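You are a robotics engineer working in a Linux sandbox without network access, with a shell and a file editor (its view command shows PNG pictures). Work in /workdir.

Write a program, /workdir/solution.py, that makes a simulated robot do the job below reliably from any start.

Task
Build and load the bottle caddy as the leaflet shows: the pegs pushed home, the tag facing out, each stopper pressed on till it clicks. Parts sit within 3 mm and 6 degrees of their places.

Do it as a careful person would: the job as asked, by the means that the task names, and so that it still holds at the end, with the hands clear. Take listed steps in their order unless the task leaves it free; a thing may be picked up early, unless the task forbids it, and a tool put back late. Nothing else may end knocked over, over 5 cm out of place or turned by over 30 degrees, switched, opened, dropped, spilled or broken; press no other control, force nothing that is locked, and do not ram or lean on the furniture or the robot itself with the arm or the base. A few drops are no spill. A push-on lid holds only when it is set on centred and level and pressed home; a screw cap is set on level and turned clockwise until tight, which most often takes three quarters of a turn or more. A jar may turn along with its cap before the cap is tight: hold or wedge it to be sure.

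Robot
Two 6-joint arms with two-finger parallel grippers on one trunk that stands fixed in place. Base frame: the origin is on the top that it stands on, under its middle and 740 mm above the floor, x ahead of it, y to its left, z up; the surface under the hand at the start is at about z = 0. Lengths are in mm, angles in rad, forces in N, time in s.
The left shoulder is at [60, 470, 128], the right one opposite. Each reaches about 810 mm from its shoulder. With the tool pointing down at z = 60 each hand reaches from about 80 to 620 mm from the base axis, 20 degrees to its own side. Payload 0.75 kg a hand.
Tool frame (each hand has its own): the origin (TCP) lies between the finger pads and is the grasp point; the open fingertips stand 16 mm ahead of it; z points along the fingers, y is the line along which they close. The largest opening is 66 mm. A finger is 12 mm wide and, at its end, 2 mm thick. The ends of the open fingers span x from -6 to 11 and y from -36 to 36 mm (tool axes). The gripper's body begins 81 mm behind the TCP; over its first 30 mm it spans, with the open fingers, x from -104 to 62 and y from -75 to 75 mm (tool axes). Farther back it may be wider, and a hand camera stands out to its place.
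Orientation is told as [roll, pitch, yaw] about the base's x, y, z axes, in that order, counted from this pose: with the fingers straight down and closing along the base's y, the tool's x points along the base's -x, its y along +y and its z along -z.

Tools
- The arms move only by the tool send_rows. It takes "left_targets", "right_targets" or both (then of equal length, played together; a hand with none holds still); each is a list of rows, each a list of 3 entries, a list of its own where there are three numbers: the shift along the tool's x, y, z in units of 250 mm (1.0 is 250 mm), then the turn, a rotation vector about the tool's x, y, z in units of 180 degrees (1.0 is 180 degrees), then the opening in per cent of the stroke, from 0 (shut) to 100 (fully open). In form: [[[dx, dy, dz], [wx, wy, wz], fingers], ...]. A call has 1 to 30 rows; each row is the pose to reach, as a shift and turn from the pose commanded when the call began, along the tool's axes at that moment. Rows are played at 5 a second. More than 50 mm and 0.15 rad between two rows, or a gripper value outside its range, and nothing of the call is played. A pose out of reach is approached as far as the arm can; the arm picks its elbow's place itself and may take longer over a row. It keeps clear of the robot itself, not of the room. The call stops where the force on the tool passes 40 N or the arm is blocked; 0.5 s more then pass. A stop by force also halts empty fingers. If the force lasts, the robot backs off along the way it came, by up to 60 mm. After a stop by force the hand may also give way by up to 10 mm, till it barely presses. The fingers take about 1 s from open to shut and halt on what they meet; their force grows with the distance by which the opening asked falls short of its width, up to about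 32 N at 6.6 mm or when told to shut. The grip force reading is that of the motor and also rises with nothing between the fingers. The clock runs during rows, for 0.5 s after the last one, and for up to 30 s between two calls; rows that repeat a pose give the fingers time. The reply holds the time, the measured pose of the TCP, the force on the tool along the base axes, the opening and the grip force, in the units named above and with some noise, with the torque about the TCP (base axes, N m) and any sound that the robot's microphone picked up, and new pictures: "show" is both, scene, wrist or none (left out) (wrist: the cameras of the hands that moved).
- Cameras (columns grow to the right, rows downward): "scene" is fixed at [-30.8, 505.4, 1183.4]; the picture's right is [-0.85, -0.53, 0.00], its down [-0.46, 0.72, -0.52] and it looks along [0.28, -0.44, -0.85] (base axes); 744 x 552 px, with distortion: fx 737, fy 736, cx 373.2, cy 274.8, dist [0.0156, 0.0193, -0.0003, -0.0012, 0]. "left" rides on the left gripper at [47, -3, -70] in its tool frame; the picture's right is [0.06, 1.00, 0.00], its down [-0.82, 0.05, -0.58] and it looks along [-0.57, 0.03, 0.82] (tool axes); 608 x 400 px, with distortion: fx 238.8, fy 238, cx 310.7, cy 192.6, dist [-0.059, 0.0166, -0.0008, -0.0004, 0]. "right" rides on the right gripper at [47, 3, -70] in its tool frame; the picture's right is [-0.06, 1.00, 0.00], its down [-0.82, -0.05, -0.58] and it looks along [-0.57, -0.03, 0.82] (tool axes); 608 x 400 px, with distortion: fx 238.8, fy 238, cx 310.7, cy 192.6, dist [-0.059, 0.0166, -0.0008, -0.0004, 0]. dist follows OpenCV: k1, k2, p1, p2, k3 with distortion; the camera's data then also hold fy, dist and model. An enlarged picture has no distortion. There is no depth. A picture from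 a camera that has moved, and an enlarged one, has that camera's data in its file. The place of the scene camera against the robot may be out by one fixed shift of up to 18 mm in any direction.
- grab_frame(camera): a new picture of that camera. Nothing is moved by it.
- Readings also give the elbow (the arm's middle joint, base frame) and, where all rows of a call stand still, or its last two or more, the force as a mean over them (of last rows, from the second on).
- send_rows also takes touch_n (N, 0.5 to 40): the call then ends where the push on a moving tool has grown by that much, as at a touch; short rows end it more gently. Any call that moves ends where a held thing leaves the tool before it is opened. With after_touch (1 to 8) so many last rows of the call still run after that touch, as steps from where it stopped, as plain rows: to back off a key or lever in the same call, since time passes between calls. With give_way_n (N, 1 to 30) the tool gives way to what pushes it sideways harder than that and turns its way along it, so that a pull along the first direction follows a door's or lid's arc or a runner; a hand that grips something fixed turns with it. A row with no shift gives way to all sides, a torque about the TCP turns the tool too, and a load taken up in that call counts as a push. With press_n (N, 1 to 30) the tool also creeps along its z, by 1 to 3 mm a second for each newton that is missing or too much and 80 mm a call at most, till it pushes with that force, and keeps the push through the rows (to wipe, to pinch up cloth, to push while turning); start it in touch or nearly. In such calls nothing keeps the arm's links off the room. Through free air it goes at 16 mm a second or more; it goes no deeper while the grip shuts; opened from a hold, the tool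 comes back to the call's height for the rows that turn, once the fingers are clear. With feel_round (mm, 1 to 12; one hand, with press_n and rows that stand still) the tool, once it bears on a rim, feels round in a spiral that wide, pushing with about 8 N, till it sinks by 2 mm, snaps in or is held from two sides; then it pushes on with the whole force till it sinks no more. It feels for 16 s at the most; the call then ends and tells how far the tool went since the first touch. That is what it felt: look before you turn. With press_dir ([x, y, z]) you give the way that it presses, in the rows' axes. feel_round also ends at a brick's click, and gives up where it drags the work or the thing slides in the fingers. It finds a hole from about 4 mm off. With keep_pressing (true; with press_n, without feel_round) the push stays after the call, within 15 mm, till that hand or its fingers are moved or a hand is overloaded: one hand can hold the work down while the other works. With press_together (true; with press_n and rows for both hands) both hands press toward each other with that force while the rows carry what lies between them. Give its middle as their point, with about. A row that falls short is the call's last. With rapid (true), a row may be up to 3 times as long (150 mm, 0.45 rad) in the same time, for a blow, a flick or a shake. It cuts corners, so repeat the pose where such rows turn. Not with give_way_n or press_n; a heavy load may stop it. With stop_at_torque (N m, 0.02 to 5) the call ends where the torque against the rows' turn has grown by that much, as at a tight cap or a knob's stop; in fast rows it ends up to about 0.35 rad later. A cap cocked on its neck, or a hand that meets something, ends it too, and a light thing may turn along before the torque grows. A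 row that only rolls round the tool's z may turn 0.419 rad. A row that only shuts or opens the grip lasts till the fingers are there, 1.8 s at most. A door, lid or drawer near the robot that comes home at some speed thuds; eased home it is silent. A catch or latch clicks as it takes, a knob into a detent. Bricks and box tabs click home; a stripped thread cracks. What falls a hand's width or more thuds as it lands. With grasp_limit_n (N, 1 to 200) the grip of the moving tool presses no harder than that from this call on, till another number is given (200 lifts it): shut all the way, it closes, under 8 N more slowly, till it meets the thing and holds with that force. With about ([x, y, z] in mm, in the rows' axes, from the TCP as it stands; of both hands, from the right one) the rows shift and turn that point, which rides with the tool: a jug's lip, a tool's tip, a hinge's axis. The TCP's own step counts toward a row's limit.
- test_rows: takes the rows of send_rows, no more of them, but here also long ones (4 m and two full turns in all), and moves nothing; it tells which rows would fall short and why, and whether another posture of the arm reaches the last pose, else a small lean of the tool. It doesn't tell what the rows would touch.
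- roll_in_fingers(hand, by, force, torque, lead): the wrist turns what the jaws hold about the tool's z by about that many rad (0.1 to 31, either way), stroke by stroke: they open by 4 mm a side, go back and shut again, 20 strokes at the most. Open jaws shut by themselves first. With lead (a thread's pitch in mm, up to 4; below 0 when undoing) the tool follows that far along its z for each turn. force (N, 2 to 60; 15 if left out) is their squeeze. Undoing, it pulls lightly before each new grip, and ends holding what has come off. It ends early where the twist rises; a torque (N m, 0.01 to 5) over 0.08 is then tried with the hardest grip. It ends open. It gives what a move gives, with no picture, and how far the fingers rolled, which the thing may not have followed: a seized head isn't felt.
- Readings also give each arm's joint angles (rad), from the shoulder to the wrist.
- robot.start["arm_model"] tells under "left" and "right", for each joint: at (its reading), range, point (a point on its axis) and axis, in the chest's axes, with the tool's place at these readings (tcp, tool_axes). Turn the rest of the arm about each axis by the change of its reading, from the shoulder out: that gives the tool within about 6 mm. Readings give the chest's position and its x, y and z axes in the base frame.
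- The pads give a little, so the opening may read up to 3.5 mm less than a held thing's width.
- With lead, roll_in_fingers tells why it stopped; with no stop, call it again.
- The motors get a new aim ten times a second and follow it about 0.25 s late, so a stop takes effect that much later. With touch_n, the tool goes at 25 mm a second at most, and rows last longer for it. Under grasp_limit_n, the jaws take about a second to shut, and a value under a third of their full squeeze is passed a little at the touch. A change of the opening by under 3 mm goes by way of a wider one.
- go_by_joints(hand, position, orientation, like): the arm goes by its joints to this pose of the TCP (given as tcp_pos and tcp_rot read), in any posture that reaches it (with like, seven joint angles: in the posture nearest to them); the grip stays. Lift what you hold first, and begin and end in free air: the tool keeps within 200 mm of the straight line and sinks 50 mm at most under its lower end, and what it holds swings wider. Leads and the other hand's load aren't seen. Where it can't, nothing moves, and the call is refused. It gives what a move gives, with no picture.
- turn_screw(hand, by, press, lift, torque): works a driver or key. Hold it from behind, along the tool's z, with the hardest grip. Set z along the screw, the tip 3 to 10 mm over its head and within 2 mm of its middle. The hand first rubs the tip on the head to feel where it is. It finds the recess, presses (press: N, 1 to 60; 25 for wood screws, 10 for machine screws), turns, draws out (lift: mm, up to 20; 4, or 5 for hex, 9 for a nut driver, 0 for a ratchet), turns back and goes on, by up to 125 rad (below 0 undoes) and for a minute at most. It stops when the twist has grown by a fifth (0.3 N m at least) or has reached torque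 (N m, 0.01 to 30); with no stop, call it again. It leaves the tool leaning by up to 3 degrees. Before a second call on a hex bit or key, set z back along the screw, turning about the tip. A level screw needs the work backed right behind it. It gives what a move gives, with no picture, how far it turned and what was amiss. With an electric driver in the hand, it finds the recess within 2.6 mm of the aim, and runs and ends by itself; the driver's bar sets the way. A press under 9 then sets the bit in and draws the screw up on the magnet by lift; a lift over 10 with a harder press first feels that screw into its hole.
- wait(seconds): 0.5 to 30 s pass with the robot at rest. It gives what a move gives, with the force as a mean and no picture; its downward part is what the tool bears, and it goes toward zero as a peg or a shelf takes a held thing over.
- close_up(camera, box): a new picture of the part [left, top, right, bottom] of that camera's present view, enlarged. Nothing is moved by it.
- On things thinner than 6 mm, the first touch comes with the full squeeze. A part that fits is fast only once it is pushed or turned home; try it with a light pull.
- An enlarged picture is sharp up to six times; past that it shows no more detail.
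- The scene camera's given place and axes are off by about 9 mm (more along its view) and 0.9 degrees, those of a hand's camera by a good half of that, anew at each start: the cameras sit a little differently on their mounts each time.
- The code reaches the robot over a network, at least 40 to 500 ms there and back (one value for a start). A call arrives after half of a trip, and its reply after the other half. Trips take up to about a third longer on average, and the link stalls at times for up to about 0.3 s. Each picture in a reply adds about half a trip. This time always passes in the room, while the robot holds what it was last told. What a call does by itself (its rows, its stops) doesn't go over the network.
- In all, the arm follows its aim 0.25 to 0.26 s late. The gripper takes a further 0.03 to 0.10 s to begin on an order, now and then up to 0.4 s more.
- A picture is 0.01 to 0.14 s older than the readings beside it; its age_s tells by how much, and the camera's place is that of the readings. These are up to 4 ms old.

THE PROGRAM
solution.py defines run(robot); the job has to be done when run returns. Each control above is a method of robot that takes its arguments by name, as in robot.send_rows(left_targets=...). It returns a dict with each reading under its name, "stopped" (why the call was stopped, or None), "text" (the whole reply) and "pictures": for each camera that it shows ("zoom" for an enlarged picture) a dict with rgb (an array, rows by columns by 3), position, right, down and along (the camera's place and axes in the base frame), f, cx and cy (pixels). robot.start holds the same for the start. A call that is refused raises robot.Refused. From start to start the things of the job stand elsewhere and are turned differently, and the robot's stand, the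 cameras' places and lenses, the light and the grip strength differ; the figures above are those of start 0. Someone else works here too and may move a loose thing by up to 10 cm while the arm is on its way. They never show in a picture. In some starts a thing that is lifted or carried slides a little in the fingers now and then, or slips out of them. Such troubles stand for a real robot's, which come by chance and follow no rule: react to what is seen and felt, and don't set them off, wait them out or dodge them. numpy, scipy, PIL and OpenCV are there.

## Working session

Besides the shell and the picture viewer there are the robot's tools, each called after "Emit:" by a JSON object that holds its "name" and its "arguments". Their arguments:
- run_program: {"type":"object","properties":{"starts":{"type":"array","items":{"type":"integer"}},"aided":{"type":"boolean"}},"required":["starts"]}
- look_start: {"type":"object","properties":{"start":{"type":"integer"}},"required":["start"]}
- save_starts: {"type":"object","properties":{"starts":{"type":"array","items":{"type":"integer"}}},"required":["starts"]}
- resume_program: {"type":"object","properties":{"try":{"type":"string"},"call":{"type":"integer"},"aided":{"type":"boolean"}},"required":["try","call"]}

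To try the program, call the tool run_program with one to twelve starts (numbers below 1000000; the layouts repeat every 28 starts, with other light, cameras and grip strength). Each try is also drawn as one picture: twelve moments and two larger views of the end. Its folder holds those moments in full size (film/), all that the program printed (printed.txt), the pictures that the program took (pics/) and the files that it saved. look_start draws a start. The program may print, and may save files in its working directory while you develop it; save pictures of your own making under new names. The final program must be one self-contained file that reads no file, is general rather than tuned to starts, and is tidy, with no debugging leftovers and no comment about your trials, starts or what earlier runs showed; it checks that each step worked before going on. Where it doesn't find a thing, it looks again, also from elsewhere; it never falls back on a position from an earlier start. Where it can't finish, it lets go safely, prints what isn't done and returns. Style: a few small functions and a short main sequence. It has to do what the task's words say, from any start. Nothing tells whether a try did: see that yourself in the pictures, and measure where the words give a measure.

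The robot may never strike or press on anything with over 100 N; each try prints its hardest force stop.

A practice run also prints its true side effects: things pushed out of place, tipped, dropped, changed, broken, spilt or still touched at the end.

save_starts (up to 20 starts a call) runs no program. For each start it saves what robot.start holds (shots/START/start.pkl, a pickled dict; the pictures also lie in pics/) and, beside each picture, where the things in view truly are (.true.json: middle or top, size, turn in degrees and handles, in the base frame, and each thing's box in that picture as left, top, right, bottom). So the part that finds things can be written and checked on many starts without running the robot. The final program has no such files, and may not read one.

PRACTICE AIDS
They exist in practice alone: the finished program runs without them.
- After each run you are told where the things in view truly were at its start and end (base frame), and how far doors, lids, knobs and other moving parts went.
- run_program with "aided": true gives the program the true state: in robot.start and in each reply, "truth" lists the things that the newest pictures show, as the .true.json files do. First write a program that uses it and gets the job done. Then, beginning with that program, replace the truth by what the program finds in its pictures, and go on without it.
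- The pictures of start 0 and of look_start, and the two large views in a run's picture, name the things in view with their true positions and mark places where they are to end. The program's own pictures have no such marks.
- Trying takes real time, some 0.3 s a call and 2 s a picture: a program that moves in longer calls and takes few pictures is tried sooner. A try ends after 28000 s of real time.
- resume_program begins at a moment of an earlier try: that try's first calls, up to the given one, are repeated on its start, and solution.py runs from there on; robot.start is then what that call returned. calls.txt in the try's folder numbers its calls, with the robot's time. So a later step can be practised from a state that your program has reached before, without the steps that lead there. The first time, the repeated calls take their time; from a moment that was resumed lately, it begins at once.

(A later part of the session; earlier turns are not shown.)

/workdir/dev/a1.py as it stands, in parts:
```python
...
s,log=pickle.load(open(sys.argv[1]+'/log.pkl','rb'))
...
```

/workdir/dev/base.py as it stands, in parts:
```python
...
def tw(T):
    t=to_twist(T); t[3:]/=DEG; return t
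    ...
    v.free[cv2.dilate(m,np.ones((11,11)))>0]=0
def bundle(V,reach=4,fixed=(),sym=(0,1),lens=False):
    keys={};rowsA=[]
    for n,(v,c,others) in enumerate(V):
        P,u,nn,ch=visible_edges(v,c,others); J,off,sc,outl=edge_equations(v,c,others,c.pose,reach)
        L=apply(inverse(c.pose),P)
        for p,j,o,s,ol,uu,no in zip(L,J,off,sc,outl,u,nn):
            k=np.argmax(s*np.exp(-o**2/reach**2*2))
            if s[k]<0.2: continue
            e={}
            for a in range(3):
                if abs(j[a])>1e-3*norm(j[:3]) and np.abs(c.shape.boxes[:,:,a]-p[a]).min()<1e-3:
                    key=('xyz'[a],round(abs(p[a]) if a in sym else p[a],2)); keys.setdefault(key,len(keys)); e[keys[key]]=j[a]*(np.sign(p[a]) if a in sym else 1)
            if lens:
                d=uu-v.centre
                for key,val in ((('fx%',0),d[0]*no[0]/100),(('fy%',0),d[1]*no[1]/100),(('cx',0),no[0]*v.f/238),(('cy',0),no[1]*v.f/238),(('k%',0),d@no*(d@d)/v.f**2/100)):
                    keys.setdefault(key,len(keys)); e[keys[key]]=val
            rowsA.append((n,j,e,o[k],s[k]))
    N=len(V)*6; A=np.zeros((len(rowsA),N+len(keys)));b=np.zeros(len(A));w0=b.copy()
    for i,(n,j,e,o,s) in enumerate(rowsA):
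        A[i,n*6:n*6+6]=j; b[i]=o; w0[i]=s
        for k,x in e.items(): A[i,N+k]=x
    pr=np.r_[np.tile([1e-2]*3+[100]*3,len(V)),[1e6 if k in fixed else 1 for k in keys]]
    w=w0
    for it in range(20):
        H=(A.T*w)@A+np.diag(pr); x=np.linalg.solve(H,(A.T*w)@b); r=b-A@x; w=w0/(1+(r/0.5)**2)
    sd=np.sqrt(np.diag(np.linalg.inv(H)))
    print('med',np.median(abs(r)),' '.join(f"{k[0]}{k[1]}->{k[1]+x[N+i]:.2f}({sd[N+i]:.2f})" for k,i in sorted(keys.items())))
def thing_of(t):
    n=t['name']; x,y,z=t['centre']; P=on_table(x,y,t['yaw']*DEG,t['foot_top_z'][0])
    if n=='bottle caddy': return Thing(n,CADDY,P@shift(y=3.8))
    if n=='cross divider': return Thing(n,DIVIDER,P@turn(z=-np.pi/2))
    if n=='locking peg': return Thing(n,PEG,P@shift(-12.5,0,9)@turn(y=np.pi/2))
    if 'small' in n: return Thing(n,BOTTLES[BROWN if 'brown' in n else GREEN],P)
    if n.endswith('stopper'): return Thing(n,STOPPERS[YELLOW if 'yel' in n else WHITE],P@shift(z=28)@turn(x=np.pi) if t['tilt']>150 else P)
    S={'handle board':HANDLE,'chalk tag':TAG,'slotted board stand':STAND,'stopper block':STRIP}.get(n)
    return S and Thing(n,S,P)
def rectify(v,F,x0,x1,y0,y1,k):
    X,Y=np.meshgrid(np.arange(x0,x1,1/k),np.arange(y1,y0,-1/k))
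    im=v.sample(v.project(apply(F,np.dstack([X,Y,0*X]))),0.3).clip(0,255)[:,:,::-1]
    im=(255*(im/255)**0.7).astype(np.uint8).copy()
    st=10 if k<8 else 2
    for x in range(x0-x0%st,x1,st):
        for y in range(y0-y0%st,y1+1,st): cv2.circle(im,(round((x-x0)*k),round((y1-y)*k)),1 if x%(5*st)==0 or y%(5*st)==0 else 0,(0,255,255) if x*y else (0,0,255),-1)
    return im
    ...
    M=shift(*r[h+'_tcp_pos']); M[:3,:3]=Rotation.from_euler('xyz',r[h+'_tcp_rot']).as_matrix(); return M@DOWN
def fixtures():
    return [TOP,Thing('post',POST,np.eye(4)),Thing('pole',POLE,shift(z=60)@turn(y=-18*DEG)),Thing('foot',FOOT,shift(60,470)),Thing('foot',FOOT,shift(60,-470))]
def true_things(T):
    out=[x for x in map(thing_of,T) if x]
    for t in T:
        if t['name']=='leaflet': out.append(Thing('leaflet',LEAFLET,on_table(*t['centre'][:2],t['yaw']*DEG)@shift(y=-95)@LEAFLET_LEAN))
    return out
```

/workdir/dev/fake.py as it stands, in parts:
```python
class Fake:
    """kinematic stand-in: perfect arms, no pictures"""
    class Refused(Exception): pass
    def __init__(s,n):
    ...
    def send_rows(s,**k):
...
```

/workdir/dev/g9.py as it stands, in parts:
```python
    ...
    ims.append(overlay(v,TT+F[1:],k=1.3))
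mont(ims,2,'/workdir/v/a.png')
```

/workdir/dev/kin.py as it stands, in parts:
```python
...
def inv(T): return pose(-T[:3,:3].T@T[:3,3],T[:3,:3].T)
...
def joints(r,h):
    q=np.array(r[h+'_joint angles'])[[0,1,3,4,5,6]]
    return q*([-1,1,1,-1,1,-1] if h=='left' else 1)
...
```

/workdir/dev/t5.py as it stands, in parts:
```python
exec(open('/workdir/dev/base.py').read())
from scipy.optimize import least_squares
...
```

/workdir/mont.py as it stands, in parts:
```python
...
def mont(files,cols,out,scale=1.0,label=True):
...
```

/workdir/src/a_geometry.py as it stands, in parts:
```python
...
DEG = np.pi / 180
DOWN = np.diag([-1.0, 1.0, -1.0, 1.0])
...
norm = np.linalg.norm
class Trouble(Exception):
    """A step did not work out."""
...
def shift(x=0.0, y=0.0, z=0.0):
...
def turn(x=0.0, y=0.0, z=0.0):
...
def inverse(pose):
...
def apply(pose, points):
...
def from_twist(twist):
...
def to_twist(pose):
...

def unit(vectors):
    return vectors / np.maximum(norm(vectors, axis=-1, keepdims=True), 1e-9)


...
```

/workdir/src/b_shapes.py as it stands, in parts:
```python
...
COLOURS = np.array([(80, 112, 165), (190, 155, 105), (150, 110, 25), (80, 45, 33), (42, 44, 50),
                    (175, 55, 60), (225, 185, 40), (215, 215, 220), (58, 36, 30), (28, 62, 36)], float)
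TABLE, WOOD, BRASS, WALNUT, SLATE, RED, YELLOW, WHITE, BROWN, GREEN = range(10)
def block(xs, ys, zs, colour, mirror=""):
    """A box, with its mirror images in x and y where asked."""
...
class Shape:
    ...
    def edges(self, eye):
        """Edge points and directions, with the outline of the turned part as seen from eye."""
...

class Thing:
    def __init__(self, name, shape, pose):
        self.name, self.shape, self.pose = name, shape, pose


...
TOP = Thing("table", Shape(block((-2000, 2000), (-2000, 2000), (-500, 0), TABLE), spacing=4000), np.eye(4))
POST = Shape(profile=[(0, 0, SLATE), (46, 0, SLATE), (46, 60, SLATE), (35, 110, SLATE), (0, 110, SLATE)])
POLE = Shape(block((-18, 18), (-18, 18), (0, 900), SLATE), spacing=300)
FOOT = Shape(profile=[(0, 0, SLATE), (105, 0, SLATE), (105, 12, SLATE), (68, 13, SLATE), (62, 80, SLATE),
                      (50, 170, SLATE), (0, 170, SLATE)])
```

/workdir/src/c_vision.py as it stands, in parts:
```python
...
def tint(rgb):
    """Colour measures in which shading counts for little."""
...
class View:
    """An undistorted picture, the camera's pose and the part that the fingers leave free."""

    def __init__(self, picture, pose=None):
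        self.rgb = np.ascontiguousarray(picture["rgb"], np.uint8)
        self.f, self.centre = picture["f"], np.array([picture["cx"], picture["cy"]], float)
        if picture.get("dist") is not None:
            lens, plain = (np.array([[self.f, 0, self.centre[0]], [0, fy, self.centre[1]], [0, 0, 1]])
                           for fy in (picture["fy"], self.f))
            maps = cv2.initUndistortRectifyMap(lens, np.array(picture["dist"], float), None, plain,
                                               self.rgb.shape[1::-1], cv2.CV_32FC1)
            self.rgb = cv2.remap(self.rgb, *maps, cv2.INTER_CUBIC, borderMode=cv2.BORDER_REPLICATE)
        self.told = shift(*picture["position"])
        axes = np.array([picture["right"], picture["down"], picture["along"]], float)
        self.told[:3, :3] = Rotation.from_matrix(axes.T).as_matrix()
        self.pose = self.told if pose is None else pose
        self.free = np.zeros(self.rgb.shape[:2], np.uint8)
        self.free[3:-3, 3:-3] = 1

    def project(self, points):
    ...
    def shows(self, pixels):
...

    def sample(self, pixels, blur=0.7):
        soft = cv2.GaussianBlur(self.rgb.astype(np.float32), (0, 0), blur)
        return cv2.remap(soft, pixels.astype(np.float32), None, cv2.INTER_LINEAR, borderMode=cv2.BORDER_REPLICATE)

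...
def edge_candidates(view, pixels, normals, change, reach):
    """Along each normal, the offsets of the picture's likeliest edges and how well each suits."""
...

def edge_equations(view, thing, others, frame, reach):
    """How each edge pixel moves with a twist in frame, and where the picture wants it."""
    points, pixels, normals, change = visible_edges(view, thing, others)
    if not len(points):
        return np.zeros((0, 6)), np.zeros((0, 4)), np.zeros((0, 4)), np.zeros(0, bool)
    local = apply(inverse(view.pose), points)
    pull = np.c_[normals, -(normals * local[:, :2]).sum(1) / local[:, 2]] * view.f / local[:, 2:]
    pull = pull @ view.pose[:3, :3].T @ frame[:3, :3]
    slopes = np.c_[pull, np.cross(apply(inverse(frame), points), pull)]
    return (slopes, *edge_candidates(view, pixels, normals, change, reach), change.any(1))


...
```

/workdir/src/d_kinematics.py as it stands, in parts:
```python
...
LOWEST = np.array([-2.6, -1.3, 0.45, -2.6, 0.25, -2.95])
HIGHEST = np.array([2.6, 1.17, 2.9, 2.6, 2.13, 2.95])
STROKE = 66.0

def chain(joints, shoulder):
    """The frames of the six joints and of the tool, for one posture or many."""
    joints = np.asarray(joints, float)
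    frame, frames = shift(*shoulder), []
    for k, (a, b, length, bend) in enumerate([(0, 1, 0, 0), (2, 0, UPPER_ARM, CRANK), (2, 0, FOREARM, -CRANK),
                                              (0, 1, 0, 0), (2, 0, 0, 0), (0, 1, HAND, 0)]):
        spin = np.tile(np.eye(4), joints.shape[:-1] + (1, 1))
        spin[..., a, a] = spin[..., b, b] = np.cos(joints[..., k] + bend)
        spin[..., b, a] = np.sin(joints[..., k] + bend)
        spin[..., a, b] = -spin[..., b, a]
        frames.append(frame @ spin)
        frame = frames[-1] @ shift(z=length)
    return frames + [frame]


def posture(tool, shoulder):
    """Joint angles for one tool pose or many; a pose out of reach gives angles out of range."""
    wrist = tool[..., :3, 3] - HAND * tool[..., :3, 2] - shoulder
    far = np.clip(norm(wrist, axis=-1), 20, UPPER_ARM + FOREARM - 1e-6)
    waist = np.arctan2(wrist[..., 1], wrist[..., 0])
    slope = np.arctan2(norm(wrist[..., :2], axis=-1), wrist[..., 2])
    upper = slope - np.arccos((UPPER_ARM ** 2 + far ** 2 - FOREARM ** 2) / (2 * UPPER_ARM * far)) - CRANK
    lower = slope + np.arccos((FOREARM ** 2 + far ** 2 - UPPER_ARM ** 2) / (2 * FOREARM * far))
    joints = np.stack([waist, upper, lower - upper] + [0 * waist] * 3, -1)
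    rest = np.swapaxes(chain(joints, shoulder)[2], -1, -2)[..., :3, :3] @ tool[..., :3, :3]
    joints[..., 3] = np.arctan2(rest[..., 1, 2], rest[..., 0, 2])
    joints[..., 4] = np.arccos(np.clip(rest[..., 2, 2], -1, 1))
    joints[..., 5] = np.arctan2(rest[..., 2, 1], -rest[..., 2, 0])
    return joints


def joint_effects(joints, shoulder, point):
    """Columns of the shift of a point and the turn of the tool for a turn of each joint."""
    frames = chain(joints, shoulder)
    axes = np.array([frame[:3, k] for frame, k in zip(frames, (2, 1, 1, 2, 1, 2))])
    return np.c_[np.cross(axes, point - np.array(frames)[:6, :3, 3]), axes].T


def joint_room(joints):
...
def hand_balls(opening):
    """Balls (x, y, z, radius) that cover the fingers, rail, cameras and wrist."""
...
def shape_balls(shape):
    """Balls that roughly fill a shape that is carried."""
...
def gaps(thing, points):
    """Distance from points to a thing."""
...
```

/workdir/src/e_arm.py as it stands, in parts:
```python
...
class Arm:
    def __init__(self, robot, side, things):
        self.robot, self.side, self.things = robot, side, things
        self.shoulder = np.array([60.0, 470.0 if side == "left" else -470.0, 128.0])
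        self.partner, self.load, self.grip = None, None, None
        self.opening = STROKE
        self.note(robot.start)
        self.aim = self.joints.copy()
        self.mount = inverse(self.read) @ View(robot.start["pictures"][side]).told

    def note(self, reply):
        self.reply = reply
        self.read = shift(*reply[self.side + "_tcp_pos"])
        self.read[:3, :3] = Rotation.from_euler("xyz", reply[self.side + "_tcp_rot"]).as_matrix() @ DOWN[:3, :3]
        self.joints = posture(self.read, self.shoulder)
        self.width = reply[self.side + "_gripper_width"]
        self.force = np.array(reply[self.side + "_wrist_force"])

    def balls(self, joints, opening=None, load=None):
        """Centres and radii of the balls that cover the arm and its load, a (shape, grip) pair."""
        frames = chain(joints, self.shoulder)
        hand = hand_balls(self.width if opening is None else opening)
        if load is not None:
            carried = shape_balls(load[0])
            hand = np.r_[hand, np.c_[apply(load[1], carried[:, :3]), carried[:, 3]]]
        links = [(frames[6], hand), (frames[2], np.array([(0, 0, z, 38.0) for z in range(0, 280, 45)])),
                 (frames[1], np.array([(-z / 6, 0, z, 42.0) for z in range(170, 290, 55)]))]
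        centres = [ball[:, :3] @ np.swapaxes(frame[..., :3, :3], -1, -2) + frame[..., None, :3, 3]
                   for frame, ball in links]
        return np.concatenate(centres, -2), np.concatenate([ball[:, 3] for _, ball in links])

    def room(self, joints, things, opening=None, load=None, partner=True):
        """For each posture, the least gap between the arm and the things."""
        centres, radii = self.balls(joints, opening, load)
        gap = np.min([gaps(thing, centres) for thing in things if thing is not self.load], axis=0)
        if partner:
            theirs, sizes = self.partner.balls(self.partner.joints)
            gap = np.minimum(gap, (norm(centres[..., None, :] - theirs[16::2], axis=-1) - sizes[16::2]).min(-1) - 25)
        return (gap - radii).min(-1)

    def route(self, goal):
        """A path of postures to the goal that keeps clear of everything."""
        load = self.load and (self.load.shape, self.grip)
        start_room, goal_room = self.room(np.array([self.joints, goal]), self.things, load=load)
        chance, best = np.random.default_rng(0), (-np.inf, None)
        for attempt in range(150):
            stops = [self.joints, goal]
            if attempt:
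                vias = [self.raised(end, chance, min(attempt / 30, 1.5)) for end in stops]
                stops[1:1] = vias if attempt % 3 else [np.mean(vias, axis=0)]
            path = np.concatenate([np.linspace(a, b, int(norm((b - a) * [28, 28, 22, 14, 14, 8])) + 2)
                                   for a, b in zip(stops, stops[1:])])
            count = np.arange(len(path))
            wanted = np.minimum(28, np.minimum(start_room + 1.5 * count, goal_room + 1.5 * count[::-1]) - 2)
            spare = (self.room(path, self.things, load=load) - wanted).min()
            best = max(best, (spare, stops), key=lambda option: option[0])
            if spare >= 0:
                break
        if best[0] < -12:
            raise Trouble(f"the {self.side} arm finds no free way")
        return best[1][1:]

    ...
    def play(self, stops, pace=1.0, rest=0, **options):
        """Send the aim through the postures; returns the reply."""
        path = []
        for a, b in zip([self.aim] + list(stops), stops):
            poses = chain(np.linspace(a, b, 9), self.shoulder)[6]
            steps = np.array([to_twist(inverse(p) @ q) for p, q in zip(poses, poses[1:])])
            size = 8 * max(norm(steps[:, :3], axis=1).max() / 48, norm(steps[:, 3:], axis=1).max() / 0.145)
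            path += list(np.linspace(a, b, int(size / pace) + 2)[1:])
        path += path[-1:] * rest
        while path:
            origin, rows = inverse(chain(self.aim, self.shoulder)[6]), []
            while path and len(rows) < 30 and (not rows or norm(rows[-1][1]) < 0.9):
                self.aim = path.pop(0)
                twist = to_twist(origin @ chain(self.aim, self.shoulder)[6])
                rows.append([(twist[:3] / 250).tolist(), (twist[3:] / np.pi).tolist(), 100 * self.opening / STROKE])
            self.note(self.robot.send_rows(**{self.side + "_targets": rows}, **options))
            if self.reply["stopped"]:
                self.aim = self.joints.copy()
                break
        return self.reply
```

```bash
cd /workdir
mkdir -p old && cp -r src dev old/ && python3 - <<'E'
import re
def sub(f,a,b):
    s=open(f).read(); assert a in s,(f,a); open(f,'w').write(s.replace(a,b))
sub('src/a_geometry.py','def unit(vectors):','''def adjoint(pose):
    """Carries a twist from the pose's own frame to the frame that it is given in."""
    spin = pose[:3, :3]
    return np.block([[spin, np.cross(pose[:3, 3], spin.T).T], [np.zeros((3, 3)), spin]])


def unit(vectors):''')
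open('src/a_geometry.py','a').write('''

class Frame:
    """A pose, given in a parent frame or on the table."""

    def __init__(self, local, parent=None):
        self.local, self.parent = local, parent

    @property
    def pose(self):
        return self.local if self.parent is None else self.parent.pose @ self.local

    def effects(self):
        return adjoint(self.pose)

    def correct(self, error):
        self.local = self.local @ from_twist(error)

    def spread(self, doubt, axes=None):
        """Columns of own twists for a doubt in mm and degrees along the axes (level ones if left out)."""
        axes = shift(*self.pose[:3, 3]) if axes is None else axes
        return adjoint(inverse(self.pose) @ axes) * doubt * np.repeat([1, DEG], 3)
''')
sub('src/b_shapes.py','''class Thing:
    def __init__(self, name, shape, pose):
        self.name, self.shape, self.pose = name, shape, pose
''','''class Thing(Frame):
    def __init__(self, name, shape, local, parent=None):
        super().__init__(local, parent)
        self.name, self.shape = name, shape
''')
s=open('src/c_vision.py').read()
s=s.replace("def __init__(self, picture, pose=None):","def __init__(self, picture, camera=None):").replace("self.pose = self.told if pose is None else pose","self.camera, self.pose = camera, self.told\n        self.soft = cv2.GaussianBlur(self.rgb.astype(np.float32), (0, 0), 0.7)")
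s=s.replace('''    def sample(self, pixels, blur=0.7):
        soft = cv2.GaussianBlur(self.rgb.astype(np.float32), (0, 0), blur)
        return cv2.remap(soft, pixels.astype(np.float32), None, cv2.INTER_LINEAR, borderMode=cv2.BORDER_REPLICATE)''','''    def sample(self, pixels):
        return cv2.remap(self.soft, pixels.astype(np.float32), None, cv2.INTER_LINEAR, borderMode=cv2.BORDER_REPLICATE)''')
s=s[:s.index('def edge_equations')]+'''def edge_slopes(view, points, normals, pose):
    """How far each edge pixel moves along its normal with a twist of the pose."""
    local = apply(inverse(view.pose), points)
    pull = np.c_[normals, -(normals * local[:, :2]).sum(1) / local[:, 2]] * view.f / local[:, 2:]
    pull = pull @ view.pose[:3, :3].T @ pose[:3, :3]
    return np.c_[pull, np.cross(apply(inverse(pose), points), pull)]


def best_twist(slopes, offsets, scores, so_far, reach):
    """The twist, in units of its doubt, that brings most edges onto a candidate; each edge's support and miss."""
    spread = np.sqrt((slopes ** 2).mean(0)) + 1e-9
    twists = np.random.default_rng(0).normal(size=(24 if reach > 6 else 1, 6)) * np.minimum(1, reach / 3 / spread)
    twists[0] = 0
    for blur in np.geomspace(max(reach / 3, 1), 0.7, 10):
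        misses = offsets - (twists @ slopes.T)[..., None]
        likely = scores * np.exp(-0.5 * (misses / blur) ** 2)
        total = likely.sum(2) + 1e-9
        weight = total / (total + 0.15) / (2 * blur ** 2)
        normal = (slopes.T * weight[:, None]) @ slopes + np.eye(6)
        aims = (likely * offsets).sum(2) / total
        merit = np.log(total + 0.15).sum(1) - 2 * ((twists + so_far) ** 2).sum(1)
        order = np.argsort(-merit)[:max(1, int(0.8 * len(twists)))]
        twists = np.linalg.solve(normal, ((weight * aims) @ slopes - so_far)[..., None])[order, :, 0]
    return twists[0], total[order[0]], aims[order[0]] - slopes @ twists[0]


class Match:
    """Where a view shows a thing that lies within a spread of twists; share is how much of its outline was found."""

    def __init__(self, view, thing, others, spread, edges=visible_edges):
        self.share, self.count = 0.0, 0
        self.found = Thing(thing.name, thing.shape, thing.pose)
        others = [other for other in others if other is not thing]
        so_far, reach = np.zeros(6), None
        for last in (False, False, False, True):
            points, pixels, normals, change = edges(view, self.found, others)
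            if change.any(1).sum() < 8:
                return
            slopes = edge_slopes(view, points, normals, self.found.pose)
            reach = reach or int(np.clip(2.5 * norm(slopes @ spread) / len(slopes) ** 0.5 + 2, 4, 60))
            offsets, scores = edge_candidates(view, pixels, normals, change, reach)
            twist, support, misses = best_twist(slopes @ spread, offsets, scores, so_far, reach)
            so_far += twist
            self.found.correct(spread @ twist)
            if last or reach <= 3:
                break
            reach = max(3, reach // 4)
        self.share, self.count = float((support[change.any(1)] > 0.12).mean()), int(change.any(1).sum())
        self.surprise = norm(so_far)
        noise = (0.3 ** 2 + (0.15 * norm(slopes[:, :3], axis=1)) ** 2) * max(4, len(slopes) / 24)
        weighted = slopes.T * support / (support + 0.15) / noise
        self.weight = weighted @ slopes
        self.pull = weighted @ misses
'''
open('src/c_vision.py','w').write(s)
s=open('src/d_kinematics.py').read()
s=s.replace("def chain(joints, shoulder):","def chain(joints):").replace("shift(*shoulder), []","np.eye(4), []").replace("def posture(tool, shoulder):","def posture(tool):").replace(" - shoulder\n","\n").replace("chain(joints, shoulder)","chain(joints)").replace("def joint_effects(joints, shoulder, point):","def joint_effects(joints, point):")
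s=s.replace("of the tool, for one posture or many.","of the tool, seen from the shoulder, for one posture or many.")
open('src/d_kinematics.py','w').write(s)
E
mv src/e_arm.py src/f_arm.py
cat > src/e_world.py <<'E'


# ---------------------------------------------------------------- what is believed to be where

ADRIFT = (100, 100, 0.2, 0.1, 0.1, 40)
NUDGED = (4, 4, 0, 0, 0, 3)


class World:
    """A Kalman filter over the poses of the things and the errors of arms and cameras."""

    def __init__(self):
        self.frames, self.cover = [], np.zeros((0, 0))
        self.things = [TOP, Thing("post", POST, np.eye(4)), Thing("pole", POLE, shift(z=60) @ turn(y=-18 * DEG)),
                       Thing("foot", FOOT, shift(60, 470)), Thing("foot", FOOT, shift(60, -470))]

    def all(self, *shapes):
        return [thing for thing in self.things if thing.shape in shapes]

    def slots(self, frame):
        if frame not in self.frames:
            self.frames.append(frame)
            self.cover = np.pad(self.cover, (0, 6))
        return slice(6 * self.frames.index(frame), 6 * self.frames.index(frame) + 6)

    def loosen(self, frame, doubt, axes=None, keep=1.0):
        """Keep a share of the frame's error and add a new doubt to it."""
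        slots, spread = self.slots(frame), frame.spread(doubt, axes)
        self.cover[slots] *= keep
        self.cover[:, slots] *= keep
        self.cover[slots, slots] += spread @ spread.T
        return frame

    def place(self, thing, local, doubt, parent=None, axes=None):
        """Begin afresh with a thing's pose."""
        thing.local, thing.parent = local, parent
        if thing not in self.things:
            self.things.append(thing)
        return self.loosen(thing, doubt, axes, keep=0)

    def sway(self, frame):
        """How the frame moves with each of the errors."""
        sway = np.zeros((6, len(self.cover))) if frame.parent is None else self.sway(frame.parent)
        if frame in self.frames:
            sway[:, self.slots(frame)] += frame.effects()
        return sway

    def seen_sway(self, view, thing):
        return adjoint(inverse(thing.pose)) @ (self.sway(thing) - self.sway(view.camera))

    def match(self, view, thing, doubt=0, **options):
        sway, extra = self.seen_sway(view, thing), thing.spread(doubt)
        scale = np.repeat([1, 50], 3)
        sizes, ways = np.linalg.eigh((2 * sway @ self.cover @ sway.T + extra @ extra.T) * np.outer(scale, scale))
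        return Match(view, thing, self.things, ways * np.sqrt(sizes + 1e-3) / scale[:, None], **options)

    def learn(self, view, thing, match):
        """Correct all poses by what a match shows."""
        sway = self.seen_sway(view, thing)
        gain = self.cover @ sway.T @ np.linalg.inv(np.eye(6) + match.weight @ sway @ self.cover @ sway.T)
        errors = gain @ (match.weight @ to_twist(inverse(thing.pose) @ match.found.pose) + match.pull)
        self.cover -= gain @ match.weight @ sway @ self.cover
        self.cover = (self.cover + self.cover.T) / 2
        for frame, error in zip(self.frames, errors.reshape(-1, 6)):
            frame.correct(error)
        view.pose = view.camera.pose
E
cat > src/f_arm.py <<'E'


# ---------------------------------------------------------------- an arm and its camera

FINGER_OUTLINE = np.array([(17.9, 23.9, -33.7), (8.1, 1.5, 16), (8.1, -0.1, 15.9), (-2, -0.1, 16), (-20.1, 4.95, -34)])
FINGER_HULLS = [[(8.5, -0.5, 16.5), (8.5, 2, 16.5), (-2.5, -0.5, 16.5), (-27, 5, -50), (-27, 30, -50),
                 (22, 4, -45), (21, 30, -45)],
                [(x, y, z) for x, z in ((24, -40), (30, -44), (33, -52), (30, -68), (-27, -50), (-20, -70))
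                 for y in (4, 31)]]
SLACK = np.array([3.5, 12, 4, 2.5, 2.5, 2.5]) / 1000


def finger_points(points, width, side):
    return np.add(points, (0, width / 2, 0)) * (1, side, 1)


class Linkage(Frame):
    """The tool as seen from the shoulder; its errors are those of the joints' readings."""

    def __init__(self, parent):
        super().__init__(np.eye(4), parent)
        self.joints, self.offsets = np.zeros(6), np.zeros(6)

    def effects(self):
        return adjoint(self.parent.pose) @ joint_effects(self.joints + self.offsets, np.zeros(3))

    def correct(self, error):
        self.offsets = self.offsets + error
        self.local = chain(self.joints + self.offsets)[6]

    def spread(self, doubt, axes=None):
        return np.diag(doubt) * DEG


class Arm(Frame):
    """One arm; its pose is that of the tool."""

    def __init__(self, robot, side, world):
        self.robot, self.side, self.world, self.partner = robot, side, world, None
        self.shoulder = shift(60, 470 if side == "left" else -470, 128)
        self.base = world.loosen(Frame(self.shoulder), (1, 1, 1.5, 0.25, 0.25, 0))
        super().__init__(np.eye(4), world.loosen(Linkage(self.base), (1, 0.5, 0.4, 2.2, 1.8, 2.2)))
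        self.note(robot.start)
        self.aim, self.sense, self.opening = self.joints, np.zeros(6), STROKE
        self.mount = inverse(self.read) @ View(robot.start["pictures"][side]).told
        self.camera = world.loosen(Frame(self.mount, self), (5, 4, 7, 0.5, 0.5, 0.5), self.pose @ self.mount)

    @property
    def joints(self):
        return self.parent.joints

    @property
    def load(self):
        return next((thing for thing in self.world.things if thing.parent is self), None)

    def note(self, reply):
        read = shift(*reply[self.side + "_tcp_pos"])
        read[:3, :3] = Rotation.from_euler("xyz", reply[self.side + "_tcp_rot"]).as_matrix() @ DOWN[:3, :3]
        self.reply, self.width = reply, reply[self.side + "_gripper_width"]
        self.note_pose(read)

    def note_pose(self, read):
        """Take a new reading; what was learnt of the arm's error at the old posture fades."""
        joints = posture(inverse(self.shoulder) @ read)
        keep = np.exp(-norm(joints - self.joints))
        self.read, self.parent.joints = read, joints
        self.parent.correct(0)
        self.local = from_twist(keep * to_twist(self.local))
        self.world.loosen(self, np.repeat([0.6, 0.22], 3) * np.sqrt(1 - keep ** 2), keep=keep)

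    def call(self, control, **arguments):
        reply = control(**arguments)
        self.note(reply)
        self.partner.note(reply)
        return reply

    def view(self, picture):
        view = View(picture, self.camera)
        self.note_pose(view.told @ inverse(self.mount))
        view.pose = self.camera.pose
        for hull, side in itertools.product(FINGER_HULLS, (1, -1)):
            corners = view.project(apply(self.pose, finger_points(hull, self.width, side)))
            cv2.fillConvexPoly(view.free, cv2.convexHull(np.clip(corners, -3e4, 3e4).astype(np.int32)), 0)
        return view

    def finger_edges(self, view, fingers, others):
        line = np.concatenate([np.linspace(a, b, int(norm(b - a)) + 2, endpoint=False)
                               for a, b in zip(FINGER_OUTLINE, FINGER_OUTLINE[1:])])
        parts = []
        for side in (1, -1):
            points = apply(fingers.pose, finger_points(line, self.width, side))
            pixels = view.project(points)
            parts.append((points[:-1], pixels[:-1], unit(np.diff(pixels, axis=0)) @ [[0, side], [-side, 0]]))
        points, pixels, normals = (np.concatenate(column) for column in zip(*parts))
        keep = view.shows(pixels)
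        change = np.tile(tint(COLOURS[TABLE]) - tint(COLOURS[SLATE]), (keep.sum(), 1))
        return points[keep], pixels[keep], normals[keep], change

    def find_fingers(self, picture):
        """Learn from the fingers' outline how the camera sits on the hand."""
        view, fingers = self.view(picture), Thing("fingers", None, np.eye(4), self)
        view.free[3:-3, 3:-3] = 1
        match = self.world.match(view, fingers, edges=self.finger_edges)
        if match.share > 0.6:
            self.world.learn(view, fingers, match)
        return match.share

    def postures(self, tools):
        return posture(inverse(self.base.pose) @ tools @ inverse(self.local)) - self.parent.offsets

    def balls(self, joints, opening=None, load=None):
        """Centres and radii of the balls that cover the arm and its load, a (shape, grip) pair."""
        frames = [self.base.pose @ frame for frame in chain(joints + self.parent.offsets)]
        links = [(frames[6], hand_balls(self.width if opening is None else opening)),
                 (frames[2], np.array([(0, 0, z, 38.0) for z in range(0, 280, 45)])),
                 (frames[1], np.array([(-z / 6, 0, z, 42.0) for z in range(170, 290, 55)]))]
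        if load is not None:
            links.append((frames[6] @ load[1], shape_balls(load[0])))
        centres = [ball[:, :3] @ np.swapaxes(frame[..., :3, :3], -1, -2) + frame[..., None, :3, 3]
                   for frame, ball in links]
        return np.concatenate(centres, -2), np.concatenate([ball[:, 3] for _, ball in links])

    def room(self, joints, opening=None, load=None, ignore=(), partner=True):
        """For each posture, the least gap between the arm and the things."""
        centres, radii = self.balls(joints, opening, load)
        gap = np.min([gaps(thing, centres) for thing in self.world.things
                      if thing.parent is not self and thing not in ignore], axis=0)
        if partner:
            theirs, sizes = self.partner.balls(self.partner.joints)
            gap = np.minimum(gap, (norm(centres[..., None, :] - theirs[16::2], axis=-1) - sizes[16::2]).min(-1) - 25)
        return (gap - radii).min(-1)

    def route(self, goal):
        """A path of postures to the goal that keeps clear of everything."""
        load = self.load and (self.load.shape, self.load.local)
        start_room, goal_room = self.room(np.array([self.joints, goal]), load=load)
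        chance, best = np.random.default_rng(0), (-np.inf, None)
        for attempt in range(150):
            stops = [self.joints, goal]
            if attempt:
                vias = [self.raised(end, chance, min(attempt / 30, 1.5)) for end in stops]
                stops[1:1] = vias if attempt % 3 else [np.mean(vias, axis=0)]
            path = np.concatenate([np.linspace(a, b, int(norm((b - a) * [28, 28, 22, 14, 14, 8])) + 2)
                                   for a, b in zip(stops, stops[1:])])
            count = np.arange(len(path))
            wanted = np.minimum(32, np.minimum(start_room + 2 * count, goal_room + 2 * count[::-1]) - 3)
            spare = (self.room(path, load=load) - wanted).min()
            best = max(best, (spare, stops), key=lambda option: option[0])
            if spare >= 0:
                break
        if best[0] < -14:
            raise Trouble(f"the {self.side} arm finds no free way")
        return best[1][1:]

    @staticmethod
    def raised(joints, chance, boldness):
        tool = chain(joints)[6]
        lifted = shift(z=max(0, chance.uniform(70, 250 + 60 * boldness) - tool[2, 3])) @ tool
        for inward in np.arange(0, 0.7, 0.05):
            via = posture(shift(*-inward * tool[:2, 3]) @ lifted)
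            if joint_room(via) > 0 and abs(via[5] - joints[5]) < 2:
                break
        return np.clip(via + boldness * chance.normal(size=6) * 0.2, LOWEST, HIGHEST)

    def anchor(self):
        """Make the robot's commanded pose equal to the aim that is kept here."""
        self.aim = self.joints
        self.call(self.robot.go_by_joints, hand=self.side, position=list(self.reply[self.side + "_tcp_pos"]),
                  orientation=list(self.reply[self.side + "_tcp_rot"]),
                  like=list(self.reply[self.side + "_joint angles"]))

    def play(self, stops, pace=1.0, rest=0, **options):
        """Send the aim through the postures; returns the reply."""
        path = []
        for a, b in zip([self.aim] + list(stops), stops):
            poses = chain(np.linspace(a, b, 9))[6]
            steps = np.array([to_twist(inverse(p) @ q) for p, q in zip(poses, poses[1:])])
            size = 8 * max(norm(steps[:, :3], axis=1).max() / 48, norm(steps[:, 3:], axis=1).max() / 0.145)
            path += list(np.linspace(a, b, int(size / pace) + 2)[1:])
        path += path[-1:] * rest
        while path:
            origin, rows = inverse(chain(self.aim)[6]), []
            while path and len(rows) < 30 and (not rows or norm(rows[-1][1]) < 0.9):
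                self.sense = np.clip(self.sense + (path[0] - self.aim) / SLACK, -1, 1)
                self.aim = path.pop(0)
                twist = to_twist(origin @ chain(self.aim)[6])
                rows.append([(twist[:3] / 250).tolist(), (twist[3:] / np.pi).tolist(), 100 * self.opening / STROKE])
            reply = self.call(self.robot.send_rows, **{self.side + "_targets": rows}, **options)
            if reply["stopped"] or "press_n" in options or "out of reach" in reply["text"]:
                self.aim, self.sense = self.joints, np.zeros(6)
                break
        return reply

    def travel(self, goal, pace=1.0, **options):
        """Go to a posture by a free way."""
        reply = self.play(self.route(goal), pace, **options)
        if abs(self.joints - goal).max() > 0.12:
            raise Trouble(f"the {self.side} arm was held up on its way: {reply['stopped']}")
        return reply

    def glide(self, tool, speed=80, **options):
        """Go to a tool pose in a straight line, at so many mm a second, making up for the joints' slack."""
        twist = to_twist(inverse(self.pose) @ tool)
        count = int(5 * max(norm(twist[:3]), 200 * norm(twist[3:])) / speed) + 1
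        line = self.postures(np.array([self.pose @ from_twist(twist * k / count) for k in range(count + 1)]))
        if joint_room(line[1:]).min() < -0.12 or abs(np.diff(line, axis=0)).max() > 1:
            raise Trouble(f"the {self.side} arm can't reach there")
        lead, sense, stops = self.aim - self.joints - SLACK * self.sense, self.sense, []
        for before, joints in zip(line, line[1:]):
            sense = np.clip(sense + (joints - before) / 0.003, -1, 1)
            stops.append(joints + lead + SLACK * sense)
        return self.play(stops, **options)

    def miss(self, tool, point):
        """The shift of a point, given in the tool's axes, and the turn that are left to reach a tool pose."""
        return np.r_[apply(tool, point) - apply(self.pose, point), to_twist(tool @ inverse(self.pose))[3:]]

    def settle(self, tool, allowed, axes=None, point=(0, 0, 0), tries=6):
        """Nudge the arm till the point is within so many mm and degrees along the axes; the shoulder is spared."""
        axes = (tool if axes is None else axes)[:3, :3]
        scale = np.kron(np.eye(2), axes.T) / (allowed * np.repeat([1, DEG], 3))[:, None]
        for attempt in range(tries + 1):
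            miss = scale @ self.miss(tool, point)
            if abs(miss).max() < 1 or attempt == tries:
                return abs(miss).max()
            effects = scale @ joint_effects(self.joints + self.parent.offsets, apply(self.parent.local, point))
            step = np.linalg.solve(effects.T @ effects + np.diag([15, 120, 20, 40, 40, 15]) ** 2, effects.T @ miss)
            sense = np.clip(self.sense + step / 0.002, -1, 1)
            self.play([self.aim + 0.8 * step + SLACK * (sense - self.sense)])

    def open(self, width, **options):
        self.opening = float(np.clip(width, 0, STROKE))
        return self.play([self.aim], **options)
E
python3 - <<'E'
s=open('/workdir/dev/base.py').read()
a=s.index('def bundle'); b=s.index('def thing_of'); s=s[:a]+s[b:]
a=s.index('def fixtures'); b=s.index('def true_things'); s=s[:a]+s[b:]
s=s.replace(",0.3).clip",").clip")
open('/workdir/dev/base.py','w').write(s)
E
rm dev/g?.py dev/a1.py dev/t?.py dev/kin.py dev/m_cal.py
cat > dev/t1.py <<'E'
exec(open('/workdir/dev/base.py').read()); exec(open('/workdir/dev/fake.py').read())
ims=[];S=[];X=[]
for s in range(28):
    robot=Fake(s); w=World()
    for side in('left','right'):
        a=Arm(robot,side,w); p=robot.start['pictures'][side]; sh=a.find_fingers(p); S.append(sh); X.append(tw(inverse(a.mount)@a.camera.local))
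        if sh<.75 or s==0:
            v=a.view(p); im=v.rgb[:,:,::-1].copy(); im[cv2.Canny(v.free*255,1,2)>0]=(0,255,255); v.free[:]=1
            for u in a.finger_edges(v,Thing('f',None,np.eye(4),a),[])[1]: cv2.circle(im,tuple(np.round(u).astype(int)),1,(0,0,255))
            cv2.putText(im,f'{s} {side} {sh:.2f}',(3,20),0,.7,(0,255,255),2); ims.append(im)
print(np.sort(S)); print(np.mean(X,0),np.std(X,0)); k=w.slots(a.camera); print(np.sqrt(np.diag(w.cover[k,k]))/np.repeat([1,DEG],3))
mont([cv2.resize(i,None,fx=.6,fy=.6,interpolation=cv2.INTER_AREA) for i in ims[:9]],3,'/workdir/v/a.png')
E
rm -f v/a.png; python3 dev/t1.py
```

```text
[0.35 0.38 0.43 0.48 0.48 0.48 0.49 0.52 0.54 0.56 0.56 0.58 0.59 0.59 0.6  0.6  0.6  0.61 0.62 0.63 0.63 0.64 0.65 0.67 0.68 0.69 0.69 0.7  0.71 0.72 0.73 0.73 0.73 0.73 0.74 0.74 0.76 0.77 0.77
 0.78 0.78 0.78 0.78 0.79 0.8  0.81 0.83 0.86 0.86 0.86 0.87 0.87 0.87 0.88 0.92 0.93]
[ 0.03  0.04 -0.2  -0.06  0.02  0.09] [3.01 2.53 5.72 0.21 0.26 0.53]
[0.55 0.32 0.24 0.25 0.31 0.1 ]
```

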